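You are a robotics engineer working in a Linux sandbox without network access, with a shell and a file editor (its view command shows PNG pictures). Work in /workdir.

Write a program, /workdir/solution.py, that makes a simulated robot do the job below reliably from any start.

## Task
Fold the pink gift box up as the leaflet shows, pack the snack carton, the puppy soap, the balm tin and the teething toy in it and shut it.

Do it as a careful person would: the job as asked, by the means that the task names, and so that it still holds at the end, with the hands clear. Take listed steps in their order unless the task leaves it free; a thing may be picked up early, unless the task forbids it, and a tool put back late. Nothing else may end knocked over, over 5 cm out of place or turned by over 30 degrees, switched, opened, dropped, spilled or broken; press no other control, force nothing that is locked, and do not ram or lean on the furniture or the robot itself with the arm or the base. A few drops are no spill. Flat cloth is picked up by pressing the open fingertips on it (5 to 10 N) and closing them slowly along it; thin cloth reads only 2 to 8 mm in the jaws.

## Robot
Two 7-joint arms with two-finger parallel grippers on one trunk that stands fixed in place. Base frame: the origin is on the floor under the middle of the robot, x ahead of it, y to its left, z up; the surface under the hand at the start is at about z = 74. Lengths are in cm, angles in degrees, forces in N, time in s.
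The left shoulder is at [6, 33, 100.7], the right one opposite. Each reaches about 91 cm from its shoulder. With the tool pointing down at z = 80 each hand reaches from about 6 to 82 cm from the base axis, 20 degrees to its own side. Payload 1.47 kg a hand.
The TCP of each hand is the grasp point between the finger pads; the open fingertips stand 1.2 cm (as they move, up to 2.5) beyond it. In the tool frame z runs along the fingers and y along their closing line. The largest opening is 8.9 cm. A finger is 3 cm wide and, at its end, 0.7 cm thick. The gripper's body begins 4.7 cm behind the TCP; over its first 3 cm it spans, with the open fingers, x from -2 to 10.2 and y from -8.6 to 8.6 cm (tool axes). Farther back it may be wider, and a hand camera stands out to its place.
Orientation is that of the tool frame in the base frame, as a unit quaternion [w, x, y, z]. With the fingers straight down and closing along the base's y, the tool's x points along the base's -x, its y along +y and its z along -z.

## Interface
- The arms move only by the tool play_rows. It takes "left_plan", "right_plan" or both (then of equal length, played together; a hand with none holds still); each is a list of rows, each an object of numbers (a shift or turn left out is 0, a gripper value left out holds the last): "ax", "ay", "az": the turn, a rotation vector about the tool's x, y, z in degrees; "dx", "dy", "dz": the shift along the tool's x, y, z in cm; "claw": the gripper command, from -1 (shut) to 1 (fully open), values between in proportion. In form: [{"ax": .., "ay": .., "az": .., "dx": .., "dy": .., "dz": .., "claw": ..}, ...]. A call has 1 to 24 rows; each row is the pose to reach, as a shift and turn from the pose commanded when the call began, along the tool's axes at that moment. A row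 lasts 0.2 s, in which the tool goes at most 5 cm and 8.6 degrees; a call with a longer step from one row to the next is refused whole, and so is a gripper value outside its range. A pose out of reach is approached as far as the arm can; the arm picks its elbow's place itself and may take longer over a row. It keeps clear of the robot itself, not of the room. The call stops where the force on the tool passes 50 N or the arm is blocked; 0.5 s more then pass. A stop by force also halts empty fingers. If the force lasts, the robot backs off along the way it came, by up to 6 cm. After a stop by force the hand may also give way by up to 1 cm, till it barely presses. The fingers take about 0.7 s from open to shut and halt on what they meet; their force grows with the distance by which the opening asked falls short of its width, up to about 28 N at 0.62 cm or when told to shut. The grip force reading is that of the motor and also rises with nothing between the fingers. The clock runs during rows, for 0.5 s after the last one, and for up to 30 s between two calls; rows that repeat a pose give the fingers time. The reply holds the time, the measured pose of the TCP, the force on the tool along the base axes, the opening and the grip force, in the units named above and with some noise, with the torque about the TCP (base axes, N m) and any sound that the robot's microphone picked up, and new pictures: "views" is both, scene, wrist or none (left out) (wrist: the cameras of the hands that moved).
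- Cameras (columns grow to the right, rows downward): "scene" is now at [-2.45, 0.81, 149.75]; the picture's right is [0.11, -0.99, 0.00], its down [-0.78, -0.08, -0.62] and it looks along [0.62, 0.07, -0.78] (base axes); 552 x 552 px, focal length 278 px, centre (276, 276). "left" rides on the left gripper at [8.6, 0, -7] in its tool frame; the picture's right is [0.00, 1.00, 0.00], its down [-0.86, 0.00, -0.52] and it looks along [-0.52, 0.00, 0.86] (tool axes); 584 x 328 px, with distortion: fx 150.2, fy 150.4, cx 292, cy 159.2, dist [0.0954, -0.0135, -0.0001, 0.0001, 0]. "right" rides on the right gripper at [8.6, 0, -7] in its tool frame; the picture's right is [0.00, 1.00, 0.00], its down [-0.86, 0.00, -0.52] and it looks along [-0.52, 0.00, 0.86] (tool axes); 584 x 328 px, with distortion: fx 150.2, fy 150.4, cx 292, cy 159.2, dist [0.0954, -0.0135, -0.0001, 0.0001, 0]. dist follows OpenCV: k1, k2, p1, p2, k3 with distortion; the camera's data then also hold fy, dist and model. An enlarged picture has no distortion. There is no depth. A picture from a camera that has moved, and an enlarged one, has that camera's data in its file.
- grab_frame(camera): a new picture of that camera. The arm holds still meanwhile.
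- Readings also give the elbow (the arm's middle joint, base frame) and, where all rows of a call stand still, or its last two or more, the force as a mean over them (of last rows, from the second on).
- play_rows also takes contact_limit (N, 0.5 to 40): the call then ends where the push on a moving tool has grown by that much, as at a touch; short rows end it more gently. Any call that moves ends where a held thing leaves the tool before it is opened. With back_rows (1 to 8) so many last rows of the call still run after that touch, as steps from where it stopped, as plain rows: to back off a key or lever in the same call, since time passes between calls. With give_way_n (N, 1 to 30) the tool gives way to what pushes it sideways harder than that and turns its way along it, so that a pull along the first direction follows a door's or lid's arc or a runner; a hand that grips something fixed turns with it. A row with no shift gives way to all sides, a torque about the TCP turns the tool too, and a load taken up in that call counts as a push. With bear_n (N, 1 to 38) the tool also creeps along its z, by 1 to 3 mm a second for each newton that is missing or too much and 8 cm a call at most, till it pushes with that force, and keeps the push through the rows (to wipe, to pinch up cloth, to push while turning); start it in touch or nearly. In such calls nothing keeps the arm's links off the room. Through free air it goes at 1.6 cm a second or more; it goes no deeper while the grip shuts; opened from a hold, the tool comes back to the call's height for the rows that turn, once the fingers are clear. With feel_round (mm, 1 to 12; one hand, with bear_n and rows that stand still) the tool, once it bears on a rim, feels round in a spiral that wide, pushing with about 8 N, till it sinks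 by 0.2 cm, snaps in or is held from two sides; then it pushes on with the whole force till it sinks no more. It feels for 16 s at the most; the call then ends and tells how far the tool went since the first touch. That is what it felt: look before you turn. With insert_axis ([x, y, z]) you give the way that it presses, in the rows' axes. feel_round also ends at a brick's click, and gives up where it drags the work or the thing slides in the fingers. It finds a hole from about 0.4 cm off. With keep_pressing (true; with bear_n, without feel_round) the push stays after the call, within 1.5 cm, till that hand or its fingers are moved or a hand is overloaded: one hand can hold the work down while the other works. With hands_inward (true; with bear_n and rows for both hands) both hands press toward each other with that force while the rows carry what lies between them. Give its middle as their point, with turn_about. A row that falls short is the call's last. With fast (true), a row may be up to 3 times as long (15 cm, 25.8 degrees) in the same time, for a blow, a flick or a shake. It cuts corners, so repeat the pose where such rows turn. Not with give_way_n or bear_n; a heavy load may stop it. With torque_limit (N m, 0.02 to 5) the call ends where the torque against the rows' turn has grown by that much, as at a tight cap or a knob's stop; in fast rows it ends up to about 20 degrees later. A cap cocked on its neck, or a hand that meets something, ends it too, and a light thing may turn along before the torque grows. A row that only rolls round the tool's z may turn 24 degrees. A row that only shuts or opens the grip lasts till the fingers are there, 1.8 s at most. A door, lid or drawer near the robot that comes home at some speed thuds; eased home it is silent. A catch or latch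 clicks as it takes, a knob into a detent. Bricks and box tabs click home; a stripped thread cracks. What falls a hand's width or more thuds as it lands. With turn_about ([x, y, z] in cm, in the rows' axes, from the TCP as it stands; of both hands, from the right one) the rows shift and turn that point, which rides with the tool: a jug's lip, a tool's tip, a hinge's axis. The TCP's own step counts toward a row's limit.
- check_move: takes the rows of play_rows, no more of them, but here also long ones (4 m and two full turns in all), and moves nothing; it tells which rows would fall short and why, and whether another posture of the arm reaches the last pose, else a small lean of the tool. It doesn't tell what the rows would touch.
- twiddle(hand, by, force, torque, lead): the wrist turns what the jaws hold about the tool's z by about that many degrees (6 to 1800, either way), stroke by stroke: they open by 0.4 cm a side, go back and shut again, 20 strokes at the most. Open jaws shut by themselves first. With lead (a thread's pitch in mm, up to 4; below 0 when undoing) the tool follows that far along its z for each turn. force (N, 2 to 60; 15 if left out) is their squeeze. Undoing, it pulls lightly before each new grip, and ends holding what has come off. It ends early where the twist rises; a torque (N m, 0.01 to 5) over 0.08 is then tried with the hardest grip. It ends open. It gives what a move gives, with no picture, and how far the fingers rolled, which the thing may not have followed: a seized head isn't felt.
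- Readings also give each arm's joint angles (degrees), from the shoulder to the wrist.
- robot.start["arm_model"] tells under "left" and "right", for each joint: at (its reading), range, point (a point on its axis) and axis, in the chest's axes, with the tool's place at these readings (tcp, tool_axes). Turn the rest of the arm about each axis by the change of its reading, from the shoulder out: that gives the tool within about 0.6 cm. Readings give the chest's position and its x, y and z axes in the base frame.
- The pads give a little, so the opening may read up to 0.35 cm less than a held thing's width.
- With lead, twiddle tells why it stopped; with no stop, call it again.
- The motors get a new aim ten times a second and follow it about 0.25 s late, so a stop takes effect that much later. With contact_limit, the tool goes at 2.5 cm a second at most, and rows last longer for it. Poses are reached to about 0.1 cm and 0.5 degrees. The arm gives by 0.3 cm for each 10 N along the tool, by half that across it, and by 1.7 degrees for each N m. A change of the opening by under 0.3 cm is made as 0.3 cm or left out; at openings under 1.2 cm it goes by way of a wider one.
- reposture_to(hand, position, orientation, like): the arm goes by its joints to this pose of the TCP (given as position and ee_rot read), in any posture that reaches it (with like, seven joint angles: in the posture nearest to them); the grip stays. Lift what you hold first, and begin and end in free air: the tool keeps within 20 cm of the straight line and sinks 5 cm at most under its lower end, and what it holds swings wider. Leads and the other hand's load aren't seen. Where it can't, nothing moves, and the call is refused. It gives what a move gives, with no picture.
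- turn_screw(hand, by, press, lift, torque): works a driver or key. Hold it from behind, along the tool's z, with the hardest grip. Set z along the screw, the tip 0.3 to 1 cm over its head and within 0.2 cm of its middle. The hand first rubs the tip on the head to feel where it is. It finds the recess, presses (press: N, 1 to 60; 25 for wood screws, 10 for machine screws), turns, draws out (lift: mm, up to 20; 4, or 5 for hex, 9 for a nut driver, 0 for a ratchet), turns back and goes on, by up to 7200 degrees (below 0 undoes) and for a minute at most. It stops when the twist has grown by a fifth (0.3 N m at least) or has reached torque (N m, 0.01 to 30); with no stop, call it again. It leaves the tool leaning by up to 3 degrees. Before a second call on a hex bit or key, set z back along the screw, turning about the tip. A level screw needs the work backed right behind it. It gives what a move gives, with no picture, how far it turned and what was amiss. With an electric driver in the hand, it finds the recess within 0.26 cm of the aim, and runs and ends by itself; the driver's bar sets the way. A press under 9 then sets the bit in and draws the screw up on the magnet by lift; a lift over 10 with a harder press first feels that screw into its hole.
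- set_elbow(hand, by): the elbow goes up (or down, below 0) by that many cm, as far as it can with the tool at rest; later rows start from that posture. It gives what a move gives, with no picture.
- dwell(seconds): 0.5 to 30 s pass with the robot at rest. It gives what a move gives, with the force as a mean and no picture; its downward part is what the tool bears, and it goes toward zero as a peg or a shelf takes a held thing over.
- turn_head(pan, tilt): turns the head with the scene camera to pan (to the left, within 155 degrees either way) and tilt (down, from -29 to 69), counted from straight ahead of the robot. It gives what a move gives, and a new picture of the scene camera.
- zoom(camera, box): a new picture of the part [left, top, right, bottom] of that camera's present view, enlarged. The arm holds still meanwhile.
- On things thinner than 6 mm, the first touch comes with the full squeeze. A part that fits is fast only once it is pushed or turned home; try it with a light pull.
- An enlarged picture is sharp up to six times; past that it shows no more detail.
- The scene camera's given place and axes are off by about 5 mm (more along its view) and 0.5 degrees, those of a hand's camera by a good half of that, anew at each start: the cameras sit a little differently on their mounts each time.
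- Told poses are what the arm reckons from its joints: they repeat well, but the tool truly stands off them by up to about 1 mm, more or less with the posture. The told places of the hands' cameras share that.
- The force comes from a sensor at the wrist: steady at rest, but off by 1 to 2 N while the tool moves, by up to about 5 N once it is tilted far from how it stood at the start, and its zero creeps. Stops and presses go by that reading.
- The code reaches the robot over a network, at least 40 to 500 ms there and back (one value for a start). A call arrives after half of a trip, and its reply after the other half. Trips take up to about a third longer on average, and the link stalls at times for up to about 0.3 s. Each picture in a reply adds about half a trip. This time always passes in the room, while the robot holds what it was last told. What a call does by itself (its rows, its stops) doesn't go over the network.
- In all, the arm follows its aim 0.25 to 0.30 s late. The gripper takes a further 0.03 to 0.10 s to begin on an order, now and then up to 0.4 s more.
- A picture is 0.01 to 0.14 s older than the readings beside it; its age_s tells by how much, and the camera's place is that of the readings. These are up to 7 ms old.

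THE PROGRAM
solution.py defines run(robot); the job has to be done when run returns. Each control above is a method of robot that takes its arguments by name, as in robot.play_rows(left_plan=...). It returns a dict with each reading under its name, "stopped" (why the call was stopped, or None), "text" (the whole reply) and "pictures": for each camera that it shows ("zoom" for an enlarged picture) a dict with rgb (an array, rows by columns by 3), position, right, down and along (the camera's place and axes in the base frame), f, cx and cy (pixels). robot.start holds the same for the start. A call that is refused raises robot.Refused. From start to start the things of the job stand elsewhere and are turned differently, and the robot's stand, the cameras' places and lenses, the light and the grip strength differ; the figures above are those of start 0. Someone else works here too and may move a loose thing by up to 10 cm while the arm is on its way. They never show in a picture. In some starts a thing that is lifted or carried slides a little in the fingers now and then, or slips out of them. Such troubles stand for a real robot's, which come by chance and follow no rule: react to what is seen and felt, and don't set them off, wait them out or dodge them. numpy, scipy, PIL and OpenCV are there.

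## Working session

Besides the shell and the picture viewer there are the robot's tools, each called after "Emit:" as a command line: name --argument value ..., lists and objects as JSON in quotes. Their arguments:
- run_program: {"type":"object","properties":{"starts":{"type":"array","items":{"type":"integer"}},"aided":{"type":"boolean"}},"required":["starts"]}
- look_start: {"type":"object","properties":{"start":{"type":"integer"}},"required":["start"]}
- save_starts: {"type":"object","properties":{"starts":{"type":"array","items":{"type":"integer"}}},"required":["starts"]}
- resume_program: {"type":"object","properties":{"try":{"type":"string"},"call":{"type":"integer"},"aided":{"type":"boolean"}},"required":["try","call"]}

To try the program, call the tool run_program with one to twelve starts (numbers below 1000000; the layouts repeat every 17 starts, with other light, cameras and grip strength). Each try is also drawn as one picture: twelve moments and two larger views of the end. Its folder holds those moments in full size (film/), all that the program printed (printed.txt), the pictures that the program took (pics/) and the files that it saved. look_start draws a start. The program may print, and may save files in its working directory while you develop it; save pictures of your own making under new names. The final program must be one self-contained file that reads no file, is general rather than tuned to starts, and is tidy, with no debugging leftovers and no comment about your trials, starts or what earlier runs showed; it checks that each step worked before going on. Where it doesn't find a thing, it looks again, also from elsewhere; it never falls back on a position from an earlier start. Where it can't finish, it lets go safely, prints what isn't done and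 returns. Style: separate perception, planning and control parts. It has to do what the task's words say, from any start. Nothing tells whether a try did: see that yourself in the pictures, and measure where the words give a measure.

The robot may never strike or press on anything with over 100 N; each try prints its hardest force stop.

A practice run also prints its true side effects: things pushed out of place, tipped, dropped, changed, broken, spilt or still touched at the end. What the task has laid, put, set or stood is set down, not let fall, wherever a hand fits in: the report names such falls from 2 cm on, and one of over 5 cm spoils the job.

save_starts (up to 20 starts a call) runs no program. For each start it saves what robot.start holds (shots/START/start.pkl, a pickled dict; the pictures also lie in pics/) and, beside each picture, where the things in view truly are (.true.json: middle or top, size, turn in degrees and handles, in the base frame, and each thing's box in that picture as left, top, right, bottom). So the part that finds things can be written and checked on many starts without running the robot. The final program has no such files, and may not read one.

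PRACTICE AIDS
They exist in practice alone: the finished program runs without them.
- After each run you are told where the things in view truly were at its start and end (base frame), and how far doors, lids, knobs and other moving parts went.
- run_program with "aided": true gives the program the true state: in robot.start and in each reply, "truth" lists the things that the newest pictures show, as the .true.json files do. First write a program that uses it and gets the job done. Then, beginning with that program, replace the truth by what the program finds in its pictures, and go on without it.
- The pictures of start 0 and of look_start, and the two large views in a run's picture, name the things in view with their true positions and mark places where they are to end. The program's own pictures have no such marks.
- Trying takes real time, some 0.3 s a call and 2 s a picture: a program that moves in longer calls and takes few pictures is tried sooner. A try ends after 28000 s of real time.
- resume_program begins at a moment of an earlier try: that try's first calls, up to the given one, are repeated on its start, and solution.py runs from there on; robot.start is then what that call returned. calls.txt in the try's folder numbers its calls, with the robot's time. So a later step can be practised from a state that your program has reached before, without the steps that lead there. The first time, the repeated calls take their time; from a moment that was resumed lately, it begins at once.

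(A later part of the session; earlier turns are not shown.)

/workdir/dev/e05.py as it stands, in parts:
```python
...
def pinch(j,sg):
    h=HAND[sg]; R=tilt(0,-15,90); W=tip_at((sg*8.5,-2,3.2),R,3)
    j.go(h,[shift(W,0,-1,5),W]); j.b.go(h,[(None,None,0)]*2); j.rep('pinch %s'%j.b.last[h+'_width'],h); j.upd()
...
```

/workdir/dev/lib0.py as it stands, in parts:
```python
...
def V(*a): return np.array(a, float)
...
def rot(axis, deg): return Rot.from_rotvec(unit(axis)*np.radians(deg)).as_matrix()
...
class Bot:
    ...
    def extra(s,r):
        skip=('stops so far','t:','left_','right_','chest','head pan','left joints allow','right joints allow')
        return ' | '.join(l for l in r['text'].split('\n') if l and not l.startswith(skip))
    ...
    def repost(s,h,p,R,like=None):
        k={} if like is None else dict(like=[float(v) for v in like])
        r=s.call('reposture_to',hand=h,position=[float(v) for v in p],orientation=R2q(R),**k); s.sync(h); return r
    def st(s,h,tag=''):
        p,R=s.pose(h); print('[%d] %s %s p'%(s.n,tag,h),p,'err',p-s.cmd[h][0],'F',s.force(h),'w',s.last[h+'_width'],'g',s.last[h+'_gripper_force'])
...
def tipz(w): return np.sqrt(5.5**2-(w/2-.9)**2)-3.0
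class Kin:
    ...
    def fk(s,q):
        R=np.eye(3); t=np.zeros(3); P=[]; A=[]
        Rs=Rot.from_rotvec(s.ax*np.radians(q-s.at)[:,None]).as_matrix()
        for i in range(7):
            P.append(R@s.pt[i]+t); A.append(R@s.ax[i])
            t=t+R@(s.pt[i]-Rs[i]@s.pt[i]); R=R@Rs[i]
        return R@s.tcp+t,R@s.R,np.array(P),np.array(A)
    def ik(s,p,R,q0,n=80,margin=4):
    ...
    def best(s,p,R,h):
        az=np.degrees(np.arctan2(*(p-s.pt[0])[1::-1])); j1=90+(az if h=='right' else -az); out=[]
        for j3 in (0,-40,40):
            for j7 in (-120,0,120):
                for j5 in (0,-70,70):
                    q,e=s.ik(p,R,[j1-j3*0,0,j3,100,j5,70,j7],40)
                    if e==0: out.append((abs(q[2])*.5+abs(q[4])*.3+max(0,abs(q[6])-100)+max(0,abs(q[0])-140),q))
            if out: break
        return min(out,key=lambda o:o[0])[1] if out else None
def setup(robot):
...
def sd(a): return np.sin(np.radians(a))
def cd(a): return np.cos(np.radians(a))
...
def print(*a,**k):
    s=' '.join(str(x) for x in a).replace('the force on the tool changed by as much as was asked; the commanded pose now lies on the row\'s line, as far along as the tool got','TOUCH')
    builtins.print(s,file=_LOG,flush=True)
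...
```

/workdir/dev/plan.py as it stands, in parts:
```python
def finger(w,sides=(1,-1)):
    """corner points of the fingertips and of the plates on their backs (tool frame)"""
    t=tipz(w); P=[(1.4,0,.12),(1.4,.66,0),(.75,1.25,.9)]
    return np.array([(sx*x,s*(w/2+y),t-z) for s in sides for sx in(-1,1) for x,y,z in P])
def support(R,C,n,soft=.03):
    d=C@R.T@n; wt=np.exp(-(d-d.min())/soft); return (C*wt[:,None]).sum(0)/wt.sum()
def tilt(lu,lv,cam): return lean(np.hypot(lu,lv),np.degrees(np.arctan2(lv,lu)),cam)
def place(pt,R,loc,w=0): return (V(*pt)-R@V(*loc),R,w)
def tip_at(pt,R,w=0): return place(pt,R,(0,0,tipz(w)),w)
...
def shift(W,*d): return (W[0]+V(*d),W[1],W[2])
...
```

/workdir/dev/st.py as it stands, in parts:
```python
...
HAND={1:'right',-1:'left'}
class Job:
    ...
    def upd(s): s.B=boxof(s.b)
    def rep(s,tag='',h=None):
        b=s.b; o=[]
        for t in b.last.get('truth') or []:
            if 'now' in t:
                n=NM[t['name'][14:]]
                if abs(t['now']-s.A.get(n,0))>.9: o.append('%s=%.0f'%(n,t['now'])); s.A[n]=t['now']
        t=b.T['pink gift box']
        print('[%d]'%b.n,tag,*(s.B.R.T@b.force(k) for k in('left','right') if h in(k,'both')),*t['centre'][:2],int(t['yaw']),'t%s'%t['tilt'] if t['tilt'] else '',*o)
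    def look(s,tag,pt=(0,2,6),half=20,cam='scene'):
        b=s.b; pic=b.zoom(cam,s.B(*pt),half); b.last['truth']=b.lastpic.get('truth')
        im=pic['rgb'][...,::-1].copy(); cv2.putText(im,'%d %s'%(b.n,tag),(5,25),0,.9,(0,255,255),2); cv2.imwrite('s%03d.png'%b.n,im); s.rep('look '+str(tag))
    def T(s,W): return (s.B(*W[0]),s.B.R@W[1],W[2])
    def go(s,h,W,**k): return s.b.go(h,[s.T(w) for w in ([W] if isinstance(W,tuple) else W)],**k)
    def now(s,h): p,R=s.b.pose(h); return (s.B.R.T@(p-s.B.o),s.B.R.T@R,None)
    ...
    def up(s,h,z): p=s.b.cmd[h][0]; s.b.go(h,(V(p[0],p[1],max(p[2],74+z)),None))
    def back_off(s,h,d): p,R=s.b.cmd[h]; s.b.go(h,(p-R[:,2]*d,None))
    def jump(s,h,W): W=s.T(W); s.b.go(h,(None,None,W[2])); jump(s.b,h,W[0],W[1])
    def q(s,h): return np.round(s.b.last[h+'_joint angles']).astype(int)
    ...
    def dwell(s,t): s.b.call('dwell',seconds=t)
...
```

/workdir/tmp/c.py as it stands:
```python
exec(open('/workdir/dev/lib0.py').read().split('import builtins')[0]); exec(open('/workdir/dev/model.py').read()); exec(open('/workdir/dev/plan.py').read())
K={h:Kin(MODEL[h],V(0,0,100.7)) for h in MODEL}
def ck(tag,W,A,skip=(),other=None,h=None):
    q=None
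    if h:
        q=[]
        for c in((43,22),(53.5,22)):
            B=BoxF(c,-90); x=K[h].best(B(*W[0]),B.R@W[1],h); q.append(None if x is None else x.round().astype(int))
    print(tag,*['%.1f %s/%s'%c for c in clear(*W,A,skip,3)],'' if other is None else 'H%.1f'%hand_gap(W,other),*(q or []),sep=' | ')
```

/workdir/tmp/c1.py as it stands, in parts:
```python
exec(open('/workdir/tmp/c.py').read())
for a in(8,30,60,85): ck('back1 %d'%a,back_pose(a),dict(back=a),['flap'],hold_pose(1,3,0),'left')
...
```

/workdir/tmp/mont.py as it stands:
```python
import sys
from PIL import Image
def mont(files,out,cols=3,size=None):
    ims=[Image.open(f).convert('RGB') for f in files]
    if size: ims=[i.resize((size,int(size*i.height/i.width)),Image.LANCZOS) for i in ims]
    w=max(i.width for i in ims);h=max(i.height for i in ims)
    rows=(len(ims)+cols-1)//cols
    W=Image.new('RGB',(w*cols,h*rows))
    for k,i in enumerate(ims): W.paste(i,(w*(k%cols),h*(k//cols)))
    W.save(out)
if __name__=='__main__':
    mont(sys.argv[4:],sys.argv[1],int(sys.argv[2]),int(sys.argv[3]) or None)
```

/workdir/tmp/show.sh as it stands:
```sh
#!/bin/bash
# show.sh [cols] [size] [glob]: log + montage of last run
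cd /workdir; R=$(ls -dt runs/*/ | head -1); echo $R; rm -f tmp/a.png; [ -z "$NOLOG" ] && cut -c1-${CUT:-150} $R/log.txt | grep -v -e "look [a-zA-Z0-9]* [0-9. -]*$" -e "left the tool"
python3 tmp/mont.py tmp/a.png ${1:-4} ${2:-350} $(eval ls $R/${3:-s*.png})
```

View /workdir/tmp/a.png

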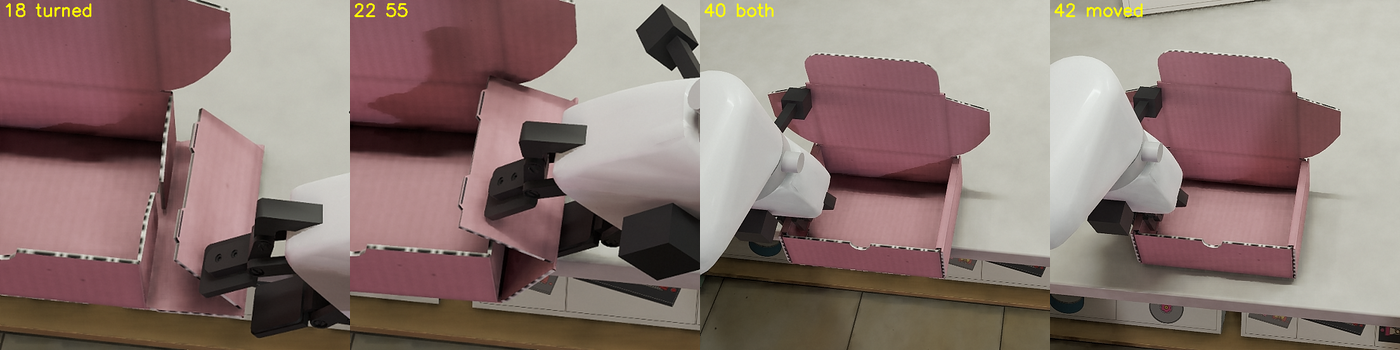

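```bash
cd /workdir
cat >> dev/plan.py <<'EOF'
LIDH=V(0,5.9,5.96)
def ld(a): return V(0,-sd(a),cd(a))
def ln(a): return V(0,cd(a),sd(a))
def flap_pose(ph,w=0,back=0):
    Q=rot(X,ph); R=Q@tilt(75,0,180)
    return place(LIDH+11.43*Z+Q@V(4.2,0,2.4),R,(0,0,tipz(0)+back),w)
def wing_pose(sg,a,r=3.5,z=13.2):
    R=tilt(sg*65,0,90+90*sg); k=-np.sign(R[1,1]); H=V(sg*7.75,5.9,z)
    d=V(sg*cd(a),-sd(a),0); n=V(sg*sd(a),cd(a),0); C=finger(0,[k])-V(0,0,tipz(0))
    tip=H+d*r-R@support(R,C,n,.35); tip+=n*(.13-((tip+C@R.T-H)@n).min()); tip[2]=z
    w=max(6.03-tip[1]+np.interp(a,[95,125],[.8,0]),1.3)
    return place(tip,R,(0,k*w/2,tipz(w)),w)
def stop_pose(u=-4.5):
    R=tilt(-48,14,90); return place((u,6.03,2.3),R,support(R,finger(0),Y))
def lid_pose(la,ph,t,u=-2.5,r=3.2,w=None,gap=.1):
    R=tilt(0,-t,0); k=-np.sign(R[1,1]); C=LIDH+V(u,0,0)+11.43*ld(la); n=ln(la+ph)
    F=finger(0,[k])-V(0,0,tipz(0)); tip=C+r*ld(la+ph); tip+=n*(.13-(F@R.T@n).min())
    if w is None: w=(.13+gap-(tip-C)@ln(la))/(-k*R[:,1]@ln(la))
    return place(tip,R,(0,k*w/2,tipz(w)),w)
def front_pinch(u=5): return tip_at((u,-5.9,3.0),tilt(0,0,0),3)
EOF
cat > tmp/t1.py <<'EOF'
exec(open('/workdir/tmp/c.py').read().replace('((43,22),(53.5,22))','((47,19),(58,19))'))
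A0=dict(front=90,back=90,**{k+s:90 for k in('fear','bear','outer','top','inner') for s in 'LR'})
HL=tip_at((-8.5,-2,3.2),tilt(0,-15,90),1)
for ph in(0,50,100): ck('flap %d'%ph,flap_pose(ph,.3),dict(A0,flap=ph),('flap',),HL,'right')
A0['flap']=52
for sg in(1,-1):
  n='wing'+'RL'[sg<0]
  for a in(-10,30,60,90,120,160):
    W=wing_pose(sg,a); ck('%s %d w%.1f'%(n,a,W[2]),W,dict(A0,**{n:a}),(n,),HL if sg>0 else front_pinch(),('right' if sg>0 else 'left') if a in(-10,160) else None)
A0.update(wingL=95,wingR=95)
ck('stop',stop_pose(),A0,('back',),None,'left')
for a in((0,50,0,-2.5,3.2,0),(5,85,0,-2.5,3.2,0),(5,85,0,-2.5,3.2,5),(30,88,0),(55,92,20),(58,104,25),(72,104,35)):
    W=lid_pose(*a); ck('lid %s w%.1f'%(a[:3],W[2]),W,dict(A0,lid=a[0],flap=a[1]),('flap',),stop_pose(),'right')
EOF
python3 tmp/t1.py
```

```text
flap 0 | 0.8 pad+1/lid | 0.8 pad-1/lid | 1.0 link+1/flap | H10.7 | [149 -73 -99 116  12   8 -92] | [ 158  -82 -100   88   -7   25  -80]
flap 50 | 0.8 pad+1/lid | 0.8 pad-1/lid | 1.0 link+1/flap | H8.9 | [ 56  55 -41 104 -45 -84  -9] | [ 153 -102  -94   99  -63   10  -91]
flap 100 | 0.7 pad-1/lid | 0.8 pad+1/lid | 1.0 link+1/flap | H8.5 | [ 158  -52 -120  119  120   43   79] | [ 40  77 -34  68 -34 -83 -52]
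wingR -10 w1.3 | 1.3 link-1/wingR | 2.3 pad-1/lid | 3.1 plate-1/lid | H16.3 | [ 143  -74 -105  115  -12   16  -75] | [ 154  -84 -102   84  -21   34  -73]
wingR 30 w1.5 | 2.2 link-1/wingR | 2.4 pad-1/lid | 2.5 pad+1/lid | H15.3
wingR 60 w3.2 | 1.9 pad+1/lid | 2.8 pad-1/lid | 3.2 plate+1/lid | H14.0
wingR 90 w4.0 | 0.8 pad+1/lid | 1.8 plate+1/lid | 2.8 pad+1/flap | H12.1
wingR 120 w3.2 | 0.1 pad+1/lid | 0.7 plate+1/lid | 1.9 pad+1/flap | H10.6
wingR 160 w1.5 | -0.0 pad+1/lid | 0.6 link+1/lid | 0.6 link+1/wingR | H9.7 | [ 151  -73 -107  116  -15    8  -69] | [ 161  -76 -109   89   -5   24  -79]
wingL -10 w1.3 | 1.3 link+1/wingL | 2.3 pad+1/lid | 3.1 plate+1/lid | H14.3 | [  98  -70 -104  111   -3   61 -100] | [117 -95 -88  79 -31  76 -83]
wingL 30 w1.5 | 2.2 link+1/wingL | 2.4 pad+1/lid | 2.5 pad-1/lid | H13.1
wingL 60 w3.2 | 1.9 pad-1/lid | 2.8 pad+1/lid | 3.2 plate-1/lid | H11.5
wingL 90 w4.0 | 0.8 pad-1/lid | 1.8 plate-1/lid | 2.8 pad-1/flap | H9.7
wingL 120 w3.2 | 0.1 pad-1/lid | 0.7 plate-1/lid | 1.9 pad-1/flap | H8.6
wingL 160 w1.5 | -0.0 pad-1/lid | 0.6 link-1/lid | 0.6 link-1/wingL | H7.8 | [  95  -71 -101  124   -6   51  -96] | [ 116  -71 -108   97   -1   58  -98]
stop | 0.8 link-1/back | 0.9 pad+1/lid | 0.9 link-1/outerL |  | [ 30  51 -49 101  73  96 -49] | [ 14  65 -40  67  75  99 -34]
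lid (0, 50, 0) w0.0 | 2.7 pad-1/lid | 3.1 link+1/flap | 3.1 pad+1/lid | H8.5 | None | None
lid (5, 85, 0) w0.0 | 2.1 plate-1/lid | 2.4 pad-1/lid | 3.1 pad+1/lid | H8.0 | [ 65  59 -37  39  31  89 132] | None
lid (5, 85, 0) w5.0 | 1.7 pad-1/lid | 2.5 plate-1/lid | 3.1 pad+1/lid | H6.1 | None | None
lid (30, 88, 0) w4.0 | 0.1 pad-1/lid | 1.1 plate-1/lid | 2.7 pad+1/lid | H6.7 | [ 72  52 -37  56  29  79 131] | None
lid (55, 92, 20) w4.2 | 0.1 pad-1/lid | 1.1 plate-1/lid | 2.5 pad+1/lid | H8.4 | [ 84  39 -30  89   2  46 150] | [ 68  51 -25  66   4  53 142]
lid (58, 104, 25) w4.0 | 0.1 pad-1/lid | 1.1 plate-1/lid | 2.1 pad+1/lid | H8.3 | [ 90  41 -37  92   1  41 153] | [ 69  50 -23  72  -4  46 148]
lid (72, 104, 35) w4.2 | -0.0 pad+1/front | 0.1 pad-1/lid | 0.8 plate+1/front | H9.1 | [ 93  42 -36  98 -17  33 171] | [ 82  53 -37  82  -3  33 154]
```

```bash
cd /workdir && python3 - <<'EOF'
s=open('dev/plan.py').read()
s=s.replace("def stop_pose(u=-4.5):\n    R=tilt(-48,14,90)","def stop_pose(u=4):\n    R=tilt(48,14,90)")
s=s.replace("def lid_pose(la,ph,t,u=-2.5,r=3.2,w=None,gap=.1):\n    R=tilt(0,-t,0)","def lid_pose(la,ph,t,w=None,u=3,r=3.2,gap=.1):\n    R=tilt(0,-t,180)")
open('dev/plan.py','w').write(s)
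EOF
cat >> dev/e05.py <<'EOF'
def flap(j,top=95):
    h='right'; b=j.b
    j.go(h,[shift(flap_pose(0,3),10,0,3)]); j.go(h,flap_pose(0,3),step=2); j.go(h,[flap_pose(0,0)]*2); j.rep('flap grip %s %s'%(b.last[h+'_width'],j.q(h)),h)
    j.go(h,[flap_pose(a) for a in np.linspace(0,top,20)]); j.rep('flap %s'%j.q(h),h); j.look('flap',(0,3,12),18)
    j.go(h,[flap_pose(a) for a in np.linspace(top,55,7)]); j.go(h,[flap_pose(55,3)]*2); j.go(h,shift(flap_pose(55,3),13,0,2)); j.rep('rel',h)
def wing(j,sg):
    h=HAND[sg]; b=j.b; P=lambda a:wing_pose(sg,a); W=P(-12)
    j.go(h,[shift(W,sg*7,0,3),W]); j.rep('wing %s'%j.q(h),h)
    j.go(h,[P(a) for a in np.arange(-5,161,8)]); j.rep('160',h)
    W=P(160); R=W[1]; j.go(h,[tip_at((sg*5,5.85,13.2),R,0)]*2); j.rep('pinch %s'%b.last[h+'_width'],h); j.look('wing',(0,3,12),18)
    j.go(h,[P(a) for a in (150,130,110,95,90)]); j.go(h,shift(P(90),sg*8,0,3)); j.rep('rel',h)
def lid(j):
    L,R='left','right'; b=j.b; P=lid_pose
    j.up(R,14); j.go(R,[shift(j.now(R),16,0,0)]); W=stop_pose(); j.go(R,[shift(W,14,2,6),shift(W,0,1.5,0)]); j.go(R,W,step=.5); j.rep('stop',R); j.upd()
    j.up(L,27); j.go(L,shift(P(0,50,0,0),0,0,3)); j.go(L,[P(0,50,0,0),P(3,70,0,0),P(5,85,0,0)],step=.6); j.rep('85 %s'%j.q(L),L)
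    j.go(L,[P(5,85,0,5),P(15,86,0,5),P(30,88,0)],step=.6); j.rep('30','both'); j.look('30',(0,3,12),18)
    j.go(L,[P(42,90,10),P(54,92,20),P(58,103,25)],step=.5); j.rep('58','both'); j.look('58',(0,-3,6),12)
    j.go(L,[P(64,103,28),P(70,103,32)],step=.3); j.rep('70 %s'%j.q(L),'both'); j.look('70',(0,-3,6),12)
    W=P(70,103,32); k=np.sign(W[1][1,1]); loc=V(0,k*W[2]/2,tipz(W[2]))
    for la,r in((76,8.6),(83,9.2),(90,9.4)):
        j.go(L,place(LIDH+V(3,0,0)+r*ld(la)+.13*ln(la),W[1],loc,W[2]),step=.3); j.rep(la,'both')
    j.dwell(5); j.back_off(L,8); j.rep('rel','both'); j.dwell(5); j.look('shut',(0,-3,6),12)
EOF
cat > dev/e12.py <<'EOF'
def run(robot):
    j=Job(robot); j.rep(); b=j.b
    flap(j); wing(j,1)
    W=front_pinch(); j.go('right',[shift(W,10,0,8),shift(W,0,0,5),W]); b.go('right',[(None,None,0)]*2); j.rep('fp','right')
    b.go('left',[(None,None,3)]*2); j.back_off('left',6); j.go('left',shift(j.now('left'),-14,0,2)); j.upd()
    wing(j,-1); b.go('right',[(None,None,3)]*2)
    lid(j)
EOF
./m e12
```

```text
(no output)
```

Emit:
resume_program --try "032_start5" --call 207 --aided true

```text
start 5: the program ran to its end; ended at 544 s after 49 calls; force stops 0; side effects: none; picture: runs/033_start5/film.png
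truly, at the start (base frame, cm): pink gift box middle [55.5, 22.3, 74.1], turned -88.0 degrees; snack carton middle [59.9, -24.0, 75.8], turned -159.0 degrees; pink gift box inside top [55.9, 22.3, 74.3], turned -88.0 degrees; puppy soap middle [65.9, -29.1, 75.7], turned -152.0 degrees; balm tin middle [60.9, -16.2, 75.7], turned -156.0 degrees; teething toy middle [54.9, -11.8, 75.7], turned -151.0 degrees; pink gift box right front ear middle [47.3, 10.8, 74.1], turned to -0.0 degrees (shut 90.0, open 0.0); pink gift box front wall middle [46.7, 21.9, 74.1], turned to 0.0 degrees (shut 90.0, open 0.0); pink gift box right outer wall middle [56.0, 10.6, 74.1], turned to -0.0 degrees (shut 90.0, open 0.0); pink gift box right wall top middle [56.1, 7.3, 74.1], turned to 0.0 degrees (shut 90.0, open 0.0); pink gift box right inner wall middle [56.3, 4.2, 74.1], turned to 0.0 degrees (shut 90.0, open 0.0); gift goods board middle [60.1, -20.7, 74.6], turned -156.0 degrees; pink gift box left front ear middle [46.4, 33.0, 74.1], turned to -0.0 degrees (shut 90.0, open 0.0); pink gift box right back ear middle [64.6, 11.6, 74.1], turned to 0.0 degrees (shut 90.0, open 0.0); pink gift box back wall middle [64.3, 22.7, 74.1], turned to -0.0 degrees (shut 90.0, open 0.0); pink gift box left outer wall middle [55.0, 34.0, 74.1], turned to -0.0 degrees (shut 90.0, open 0.0)
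truly, at the end (base frame, cm): pink gift box middle [46.9, 15.7, 74.2], turned -74.0 degrees; snack carton middle [59.9, -24.0, 75.8], turned -159.0 degrees; pink gift box inside top [47.3, 15.8, 74.3], turned -74.0 degrees; balm tin middle [60.9, -16.2, 75.7], turned -156.0 degrees; teething toy middle [54.9, -11.8, 75.7], turned -151.0 degrees; pink gift box back wall middle [52.5, 17.2, 77.1], turned to 91.3 degrees (shut 90.0, open 0.0); pink gift box right back ear middle [52.3, 8.3, 76.9], turned to 89.5 degrees (shut 90.0, open 0.0); pink gift box right inner wall middle [49.1, 7.8, 77.1], turned to 86.3 degrees (shut 90.0, open 0.0); pink gift box right outer wall middle [49.3, 7.1, 77.1], turned to 89.6 degrees (shut 90.0, open 0.0); pink gift box right wall top middle [49.2, 7.5, 79.9], turned to 93.9 degrees (shut 90.0, open 0.0); pink gift box right lid wing middle [48.8, 8.1, 81.7], turned to 87.9 degrees (shut 90.0, open 0.0); pink gift box lid middle [48.0, 16.0, 83.3], turned to 52.8 degrees (shut 90.0, open 0.0); pink gift box front wall middle [41.3, 14.1, 77.0], turned to 90.9 degrees (shut 90.0, open 0.0); pink gift box right front ear middle [46.1, 6.6, 76.9], turned to 89.5 degrees (shut 90.0, open 0.0); pink gift box left inner wall middle [44.7, 23.5, 77.0], turned to 85.3 degrees (shut 90.0, open 0.0); pink gift box left wall top middle [44.6, 23.9, 79.9], turned to 95.1 degrees (shut 90.0, open 0.0)
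truly, parts that move: pink gift box right front ear turns from 90 (shut) to 0 (open) degrees: -0 at the start, -0 to 92 on the way, 89.5 at the end; pink gift box front wall turns from 90 (shut) to 0 (open) degrees: 0 at the start, 0 to 90.9 on the way, 90.9 at the end; pink gift box right outer wall turns from 90 (shut) to 0 (open) degrees: -0 at the start, -0 to 90.5 on the way, 89.6 at the end; pink gift box right wall top turns from 90 (shut) to 0 (open) degrees: 0 at the start, -0.2 to 126.4 on the way, 93.9 at the end; pink gift box right inner wall turns from 90 (shut) to 0 (open) degrees: 0 at the start, 0 to 109.8 on the way, 86.3 at the end; pink gift box left front ear turns from 90 (shut) to 0 (open) degrees: -0 at the start, -0 to 89.5 on the way, 89.5 at the end; pink gift box right back ear turns from 90 (shut) to 0 (open) degrees: 0 at the start, 0 to 90.1 on the way, 89.5 at the end; pink gift box back wall turns from 90 (shut) to 0 (open) degrees: -0 at the start, -0 to 91.3 on the way, 91.3 at the end
```

```bash
cd /workdir && tmp/show.sh 4 350
```

```text
runs/033_start5/
[0]  49.2 18.3 -90  topL=82 innerL=98 outerL=90 front=89 back=90 innerR=86 topR=94 fearR=90 outerR=90 bearR=90 flap=1 wingR=-1
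[3] flap grip 0.27 [147 -99 -91 107 -56  23 -45] [-0.3  1.1 -1. ] 49.1 18.3 -90 
[4] flap [ 148 -111  -99  101 -139   -7  -68] [-0.5 -0.1  1.9] 49.2 18.3 -90  flap=95
[9] rel [-0.5  1.5 -0.5] 49.2 18.3 -90  flap=48
[10] wing [ 175  -69 -141   61 -142  -50   74] [-0.3  1.2 -0.6] 49.2 18.3 -90 
[11] 160 [13.6  3.1  4.1] 49.5 19.0 -87 t3 wingR=127 lid=1
[12] pinch 0.56 [6.4 2.6 0.6] 49.4 18.7 -88 t2 wingR=172 lid=0
[13] look wing 49.4 18.7 -88 t2
[15] rel [-0.6  1.3 -0.8] 49.2 18.3 -90  wingR=88 lid=-1
  [17] right hand out of reach, approached as far as the arm can: row 3 (row 3: joint 1, 7 at its end (1 is at the shoulder); short by 2.1 cm and 0.0 
  [17] right short by 6.0
[18] fp [ 0.1  0.6 -0.9] 49.2 18.3 -90 
[22] wing [   3   37  -30  101   70   98 -143] [-0.3 -0.6  0.9] 49.2 18.3 -90 
[23] 160 [ 0.1 -0.6  3.4] 47.0 15.9 -75  wingL=1 lid=1
[24] pinch 0.0 [ 0.4 -0.5  0.7] 47.0 15.7 -75 
[27] rel [ 0.5 -0.4  0.6] 47.0 15.7 -74 
[32] stop [-0.3  1.5 -0.8] 47.0 15.7 -74  innerL=97
  [34] left hand out of reach, approached as far as the arm can: row 23 (row 23: joint 7 at its end (1 is at the shoulder); short by 1.2 cm and 9.0 de
[35] 85 [ -31  101  126  107  -86  128 -171] [ 0.08 -0.44  3.1 ] 46.9 15.6 -74  flap=74 lid=8
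[36] 30 [-0.27 -0.23  2.4 ] [-0.08  1.17 -0.9 ] 46.9 15.0 -74  flap=72 back=91 lid=32
  [38] left short by 1.6
[38] 58 [-0.61 -0.66  1.9 ] [-0.05  1.26 -1.  ] 47.6 15.3 -70  flap=70 lid=58 topL=90 wingL=-9
[40] 70 [ -45   94  101  147 -114  113 -161] [-1.09 -1.98  2.2 ] [ 1.06  3.34 -0.5 ] 48.3 16.0 -75  flap=80 lid=72 topL=95 fearL=90
[41] look 70 48.3 16.0 -75  wingL=-13
[42] 76 [-1.15 -1.13  2.1 ] [-0.01  1.77 -1.2 ] 48.2 16.1 -75  flap=69 lid=77 innerL=85
[43] 83 [0.23 0.45 2.4 ] [ 0.11  1.11 -1.  ] 48.2 16.0 -75 t1 flap=55 lid=83
[44] 90 [-1.45  1.46 11.3 ] [ 0.26  1.28 -0.9 ] 48.2 16.0 -75 t2 flap=50 lid=86
[47] rel [-0.45  0.23  0.7 ] [-0.22  1.42 -0.8 ] 46.9 15.7 -74  flap=48 lid=53 front=91
```

View /workdir/tmp/a.png

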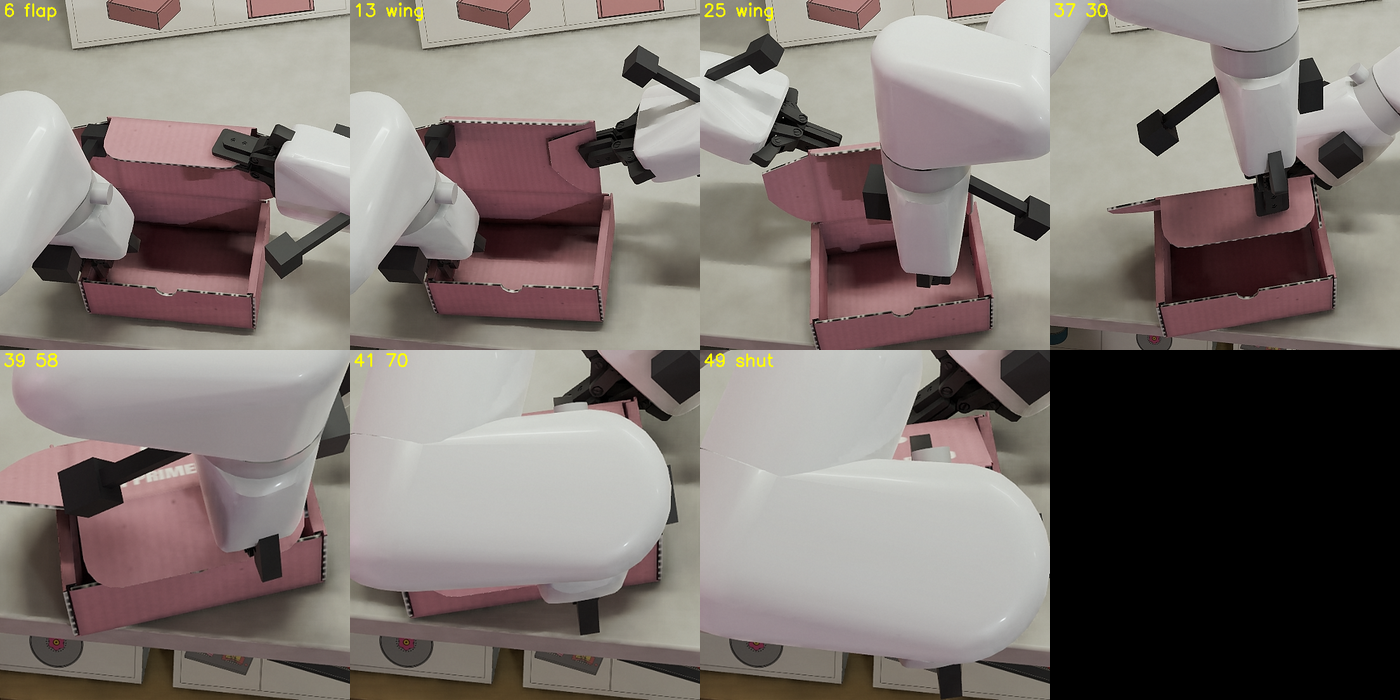

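```bash
cd /workdir && python3 - <<'EOF'
s=open('dev/plan.py').read()
s=s.replace("def front_pinch(u=5): return tip_at((u,-5.9,3.0),tilt(0,0,0),3)","def front_pinch(u=-4): return tip_at((u,-5.9,3.0),tilt(0,0,180),3)")
open('dev/plan.py','w').write(s)
s=open('dev/st.py').read()
s+="""    def post(s,h,W):
        W=s.T(W); s.b.go(h,(None,None,W[2])); q=s.b.kin[h].best(W[0],W[1],h); t=s.b.last['t']; q0=s.q(h)
        try: r=s.b.repost(h,W[0],W[1],q); print('post',q0,q.round(),s.q(h),'%.1f s'%(r['t']-t),s.b.extra(r))
        except s.b.r.Refused as e: print('refused',q0,e); jump(s.b,h,W[0],W[1])
"""
open('dev/st.py','w').write(s)
s=open('dev/lib0.py').read()
s=s.replace("abs(q[2])*.5+abs(q[4])*.3+","abs(q[2])*.5+abs(q[4])*.3+3*max(0,15-q[5])+max(0,-q[1]-20)+").replace("            if out: break\n","")
s=s.replace("q,e=s.ik(p,R,[j1-j3*0,0,j3,100,j5,70,j7],40)","q,e=s.ik(p,R,[j1-60,35,j3,100,j5,70,j7],40)")
open('dev/lib0.py','w').write(s)
EOF
cat > tmp/t2.py <<'EOF'
exec(open('/workdir/tmp/c.py').read())
k=K['right']
for q in ([90,0,0,90,0,90,0],[60,0,0,90,0,90,0],[90,30,0,90,0,90,0],[90,30,-30,90,0,90,0]):
    p,R,P,A=k.fk(V(*q)); print(q,p,P[3],P[4],R[:,2],R[:,0])
k=K['left']
for q in ([90,0,0,90,0,90,0],[60,0,0,90,0,90,0]):
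    p,R,P,A=k.fk(V(*q)); print(q,p,P[3],P[4],R[:,2],R[:,0])
EOF
python3 tmp/t2.py
```

```text
[90, 0, 0, 90, 0, 90, 0] [  6.01  14.1  113.08] [  6.   -27.75 130.  ] [  6.     6.5  137.75] [-0.  0. -1.] [-0.  1.  0.]
[60, 0, 0, 90, 0, 90, 0] [ 29.55   7.79 113.08] [  8.62 -28.45 130.  ] [ 25.75   1.21 137.75] [ 0.  0. -1.] [0.5  0.87 0.  ]
[90, 30, 0, 90, 0, 90, 0] [ 6.01 13.98 87.87] [  6.   -13.8  123.45] [  6.    19.74 113.04] [-0.   -0.5  -0.87] [-0.    0.87 -0.5 ]
[90, 30, -30, 90, 0, 90, 0] [29.55  8.51 91.02] [  8.62 -14.41 123.8 ] [ 25.75  15.15 115.68] [-0.   -0.5  -0.87] [ 0.5   0.75 -0.43]
[90, 0, 0, 90, 0, 90, 0] [  6.01 -14.11 113.07] [  6.    27.75 130.  ] [  6.    -6.5  137.75] [ 0. -0. -1.] [-0. -1.  0.]
[60, 0, 0, 90, 0, 90, 0] [ 29.56  -7.79 113.07] [  8.63  28.45 130.  ] [ 25.75  -1.21 137.75] [ 0. -0. -1.] [ 0.5  -0.87  0.  ]
```

```bash
cd /workdir && sed -i 's/\[j1-60,35,j3/[j1-90-j3*.7,35,j3/' dev/lib0.py && python3 - <<'EOF'
s=open('/workdir/dev/e05.py').read()
s=s.replace("j.go(h,[shift(flap_pose(0,3),10,0,3)])","j.post(h,shift(flap_pose(0,3),14,0,3))")
s=s.replace("j.go(h,[shift(W,sg*7,0,3),W]); j.rep('wing","j.post(h,shift(W,sg*8,0,3)); j.go(h,W); j.rep('wing")
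s=s.replace("j.go(h,[P(a) for a in np.arange(-5,161,8)]); j.rep('160',h)","j.go(h,[P(a) for a in np.arange(-5,92,8)]); j.rep('90',h); j.go(h,[P(a) for a in np.arange(96,121,8)]); j.rep('120',h); j.look('120',(sg*6,4,13),8); j.go(h,[P(a) for a in np.arange(128,161,8)]); j.rep('160 %s'%j.q(h),h)")
s=s.replace("j.up(R,14); j.go(R,[shift(j.now(R),16,0,0)]); W=stop_pose(); j.go(R,[shift(W,14,2,6),shift(W,0,1.5,0)]); j.go(R,W,step=.5); j.rep('stop',R); j.upd()",
"W=stop_pose(); j.post(R,shift(W,14,2,10)); j.go(R,shift(W,0,1.5,0)); j.go(R,W,step=.5); j.rep('stop %s'%j.q(R),R); b.go(L,[(None,None,3)]*2); j.upd()")
s=s.replace("j.up(L,27); j.go(L,shift(P(0,50,0,0),0,0,3));","j.up(L,27); j.go(L,shift(P(0,50,0,0),0,0,3)); print(j.q(L));")
open('/workdir/dev/e05.py','w').write(s)
EOF
cat > dev/e12.py <<'EOF'
def run(robot):
    j=Job(robot); j.rep(); b=j.b; print(j.q('left'),j.q('right'))
    flap(j); j.post('right',tip_at((14,-4,12),tilt(0,-15,90),3)); pinch(j,1); print(j.q('right'))
    b.go('left',[(None,None,3)]*2); j.back_off('left',6); j.go('left',shift(j.now('left'),-14,0,2)); j.upd()
    wing(j,-1)
    W=front_pinch(); j.post('left',shift(W,-12,-2,10)); j.go('left',[shift(W,0,0,5),W]); b.go('left',[(None,None,0)]*2); j.rep('fp %s'%j.q('left'),'left')
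    b.go('right',[(None,None,3)]*2); j.back_off('right',6); j.go('right',shift(j.now('right'),14,0,2)); j.upd()
    wing(j,1)
    lid(j)
EOF
./m e12
```

```text
(no output)
```

Emit:
resume_program --try "032_start5" --call 207 --aided true

```text
start 5: the program ran to its end; ended at 567 s after 68 calls; force stops 1, the hardest at 51 N; side effects: none; picture: runs/034_start5/film.png
truly, at the start (base frame, cm): pink gift box middle [55.5, 22.3, 74.1], turned -88.0 degrees; snack carton middle [59.9, -24.0, 75.8], turned -159.0 degrees; pink gift box inside top [55.9, 22.3, 74.3], turned -88.0 degrees; puppy soap middle [65.9, -29.1, 75.7], turned -152.0 degrees; balm tin middle [60.9, -16.2, 75.7], turned -156.0 degrees; teething toy middle [54.9, -11.8, 75.7], turned -151.0 degrees; pink gift box right front ear middle [47.3, 10.8, 74.1], turned to -0.0 degrees (shut 90.0, open 0.0); pink gift box front wall middle [46.7, 21.9, 74.1], turned to 0.0 degrees (shut 90.0, open 0.0); pink gift box right outer wall middle [56.0, 10.6, 74.1], turned to -0.0 degrees (shut 90.0, open 0.0); pink gift box right wall top middle [56.1, 7.3, 74.1], turned to 0.0 degrees (shut 90.0, open 0.0); pink gift box right inner wall middle [56.3, 4.2, 74.1], turned to 0.0 degrees (shut 90.0, open 0.0); gift goods board middle [60.1, -20.7, 74.6], turned -156.0 degrees; pink gift box left front ear middle [46.4, 33.0, 74.1], turned to -0.0 degrees (shut 90.0, open 0.0); pink gift box right back ear middle [64.6, 11.6, 74.1], turned to 0.0 degrees (shut 90.0, open 0.0); pink gift box back wall middle [64.3, 22.7, 74.1], turned to -0.0 degrees (shut 90.0, open 0.0); pink gift box left outer wall middle [55.0, 34.0, 74.1], turned to -0.0 degrees (shut 90.0, open 0.0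)
truly, at the end (base frame, cm): pink gift box middle [48.5, 18.9, 74.2], turned -90.0 degrees; snack carton middle [59.9, -24.0, 75.8], turned -159.0 degrees; pink gift box inside top [48.9, 18.9, 74.3], turned -90.0 degrees; puppy soap middle [65.9, -29.1, 75.7], turned -152.0 degrees; balm tin middle [60.9, -16.2, 75.7], turned -156.0 degrees; teething toy middle [54.9, -11.8, 75.7], turned -151.0 degrees; pink gift box right back ear middle [51.8, 10.4, 76.9], turned to 89.5 degrees (shut 90.0, open 0.0); pink gift box back wall middle [54.4, 18.9, 77.1], turned to 91.2 degrees (shut 90.0, open 0.0); pink gift box right inner wall middle [48.5, 10.7, 77.0], turned to 85.3 degrees (shut 90.0, open 0.0); pink gift box right outer wall middle [48.5, 10.1, 77.1], turned to 89.5 degrees (shut 90.0, open 0.0); pink gift box right wall top middle [48.5, 10.4, 79.9], turned to 94.9 degrees (shut 90.0, open 0.0); pink gift box right lid wing middle [48.5, 9.3, 81.0], turned to -25.6 degrees (shut 90.0, open 0.0); pink gift box lid middle [48.6, 18.9, 80.0], turned to 87.8 degrees (shut 90.0, open 0.0); pink gift box tuck flap middle [42.9, 18.9, 77.6], turned to 91.7 degrees (shut 90.0, open 0.0); pink gift box front wall middle [42.6, 18.9, 77.0], turned to 89.2 degrees (shut 90.0, open 0.0); pink gift box right front ear middle [45.2, 10.4, 77.0], turned to 89.5 degrees (shut 90.0, open 0.0)
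truly, parts that move: pink gift box right front ear turns from 90 (shut) to 0 (open) degrees: -0 at the start, -0 to 89.9 on the way, 89.5 at the end; pink gift box front wall turns from 90 (shut) to 0 (open) degrees: 0 at the start, 0 to 91.3 on the way, 89.2 at the end; pink gift box right outer wall turns from 90 (shut) to 0 (open) degrees: -0 at the start, -0 to 90.4 on the way, 89.5 at the end; pink gift box right wall top turns from 90 (shut) to 0 (open) degrees: 0 at the start, 0 to 95.2 on the way, 94.9 at the end; pink gift box right inner wall turns from 90 (shut) to 0 (open) degrees: 0 at the start, 0 to 86.6 on the way, 85.3 at the end; pink gift box left front ear turns from 90 (shut) to 0 (open) degrees: -0 at the start, -0 to 89.6 on the way, 89.5 at the end; pink gift box right back ear turns from 90 (shut) to 0 (open) degrees: 0 at the start, 0 to 89.9 on the way, 89.5 at the end; pink gift box back wall turns from 90 (shut) to 0 (open) degrees: -0 at the start, -0 to 91.3 on the way, 91.2 at the end
```

```bash
cd /workdir && tmp/show.sh 5 300
```

```text
runs/034_start5/
[0]  49.2 18.3 -90  topL=82 fearL=90 innerL=98 outerL=90 bearL=90 front=89 back=90 innerR=86 topR=94 fearR=90 outerR=90 bearR=90
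[  1   2   6 154 -15   9  21] [ 96 -18 -60 142  -6  38 100]
post [ 96 -18 -60 142  -6  38 100] [-57.  85.  88. 122. -23.  27. -68.] [-56  85  88 122 -22  27 -68] 4.9 s 
[4] flap grip 0.27 [-33  84  82 111 -24  13 -66] [0.3 1.2 1.5] 49.2 18.3 -90 t1 wingR=-1 lid=2
[5] flap [ -24   85   61  112  -71  -33 -118] [ 0.3 -0.   2.4] 49.3 18.4 -90 t1 flap=94 lid=3
[7] look flap 49.3 18.4 -90 t1
[10] rel [-0.5  1.1 -0.6] 49.2 18.3 -90 t1 lid=2
post [ -59   94   80  132  -56    5 -101] [ 57.  12. -10. 120. -14.  39.  58.] [ 56  12 -10 120 -14  39  57] 4.7 s 
[14] pinch 0.95 [-0.  -0.5 -0.7] 49.3 18.3 -90 t1
[ 57  30  -8 110 -14  31  61]
post [ -1 -15 -11 154   0  25 -13] [-81.  76.  80.  95.  -9.  75. -95.] [-81  75  79  95  -8  75 -96] 3.2 s 
[20] wing [-78  75  77 105  -9  62 -95] [-2.5  0.3  3. ] 49.4 18.1 -91  wingL=-40 lid=-0
[21] 90 [0.  0.  0.8] 49.3 18.3 -90  wingL=-12 lid=1 flap=47
[22] 120 [0.1 0.5 0.7] 49.3 18.3 -90  wingL=-9
[24] 160 [-81  73  79 119  -9  52 -93] [-4.7  1.4  3.1] 49.4 18.0 -90 
[25] pinch 0.71 [-3.6  0.8  3.3] 49.3 18.1 -90  wingL=-14 lid=0
[28] rel [ 0.3 -0.4  0.6] 49.3 18.3 -90  wingL=-20 lid=1 innerL=96
post [-88  73  81 107  -8  70 -96] [ -1. -16.  -1. 147.  -0.  50.  88.] [ -2 -16   0 146   0  50  88] 4.4 s 
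[32] fp [  5   4  11 145  -2  31 107] [-0.2 -0.5  0.3] 49.4 18.3 -90 
post [ 51   4 -12 134 -17  32  53] [-45.  58.  73. 114.  20.  29. -99.] [-46  59  74 114  19  29 -98] 3.8 s 
[38] wing [-32  64  70 109  18  20 -97] [-0.7  1.2 -0.5] 49.4 18.3 -90 
[39] 90 [ 3.9  3.  -0.5] 49.5 18.6 -89 t2 wingR=47 front=91 lid=9
[40] 120 [ 5.1  1.8 -0.7] 49.6 18.7 -88 t2 wingR=63 lid=4 flap=46
[41] look 120 49.6 18.7 -88 t2
[42] 160 [-26  64  71 111  19  12 -96] [9.  2.1 2.1] 49.9 19.1 -86 t3 wingR=70 front=90
[44] pinch 2.4 [5.8 2.6 1.6] 49.9 19.2 -86 t3 wingR=61
[45] look wing 49.9 19.2 -86 t3
[47] rel [ 0.1  1.4 -0.9] 49.7 18.8 -88 t3 wingR=35 back=91 lid=1
post [-48  59  78 123  18  21 -96] [ 13.  36.   3.  91.  54.  67. -13.] [ 14  36   2  91  55  67 -14] 2.9 s 
[51] stop [ 24  54   8  80  58  52 -11] [ 0.4  4.7 -1.1] 49.6 18.8 -89 t2
[  6   5  14 106  -1  68 112]
[55] 85 [  7   4  14 117  -1  59 114] [-1.3 -0.6  3.9] 49.3 18.9 -90  flap=78 lid=8
[56] 30 [-1.3  0.1  4.1] [-0.1  1.4 -0.7] 49.3 18.7 -90  flap=86 lid=30 innerR=85 topR=95 wingR=32
[58] 58 [-0.1 -3.   3.1] [ 0.   3.9 -0.6] 49.5 18.7 -90  flap=101 lid=58 wingR=-2
[60] 70 [-49 -15  70 155 -59   0 175] [-0.3 -4.9 19.9] [ 0.   6.1 -1.6] 49.6 18.6 -89  flap=104 lid=63 front=91 wingR=-6
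  [62] left short by 1.6
[62] 76 [-0.8  3.  28.5] [ 0.2  5.5 -1.3] 49.6 18.6 -89  flap=103 front=90
  [63] stopped in row 8 (left hand): the force on the tool passed its limit at 51 N (the readings are from after the stop); the commanded pose is now 
[63] 83 [-0.7 -1.3  1.8] [ 0.1  2.2 -0.5] 49.4 18.6 -89  lid=65 wingR=-8
[64] 90 [0.6 0.5 3. ] [ 0.1  1.3 -0.8] 48.6 18.9 -90  flap=92 lid=88 wingR=-26
[66] rel [-0.5 -0.4  0. ] [-0.1  1.  -0.5] 48.5 18.9 -90 
```

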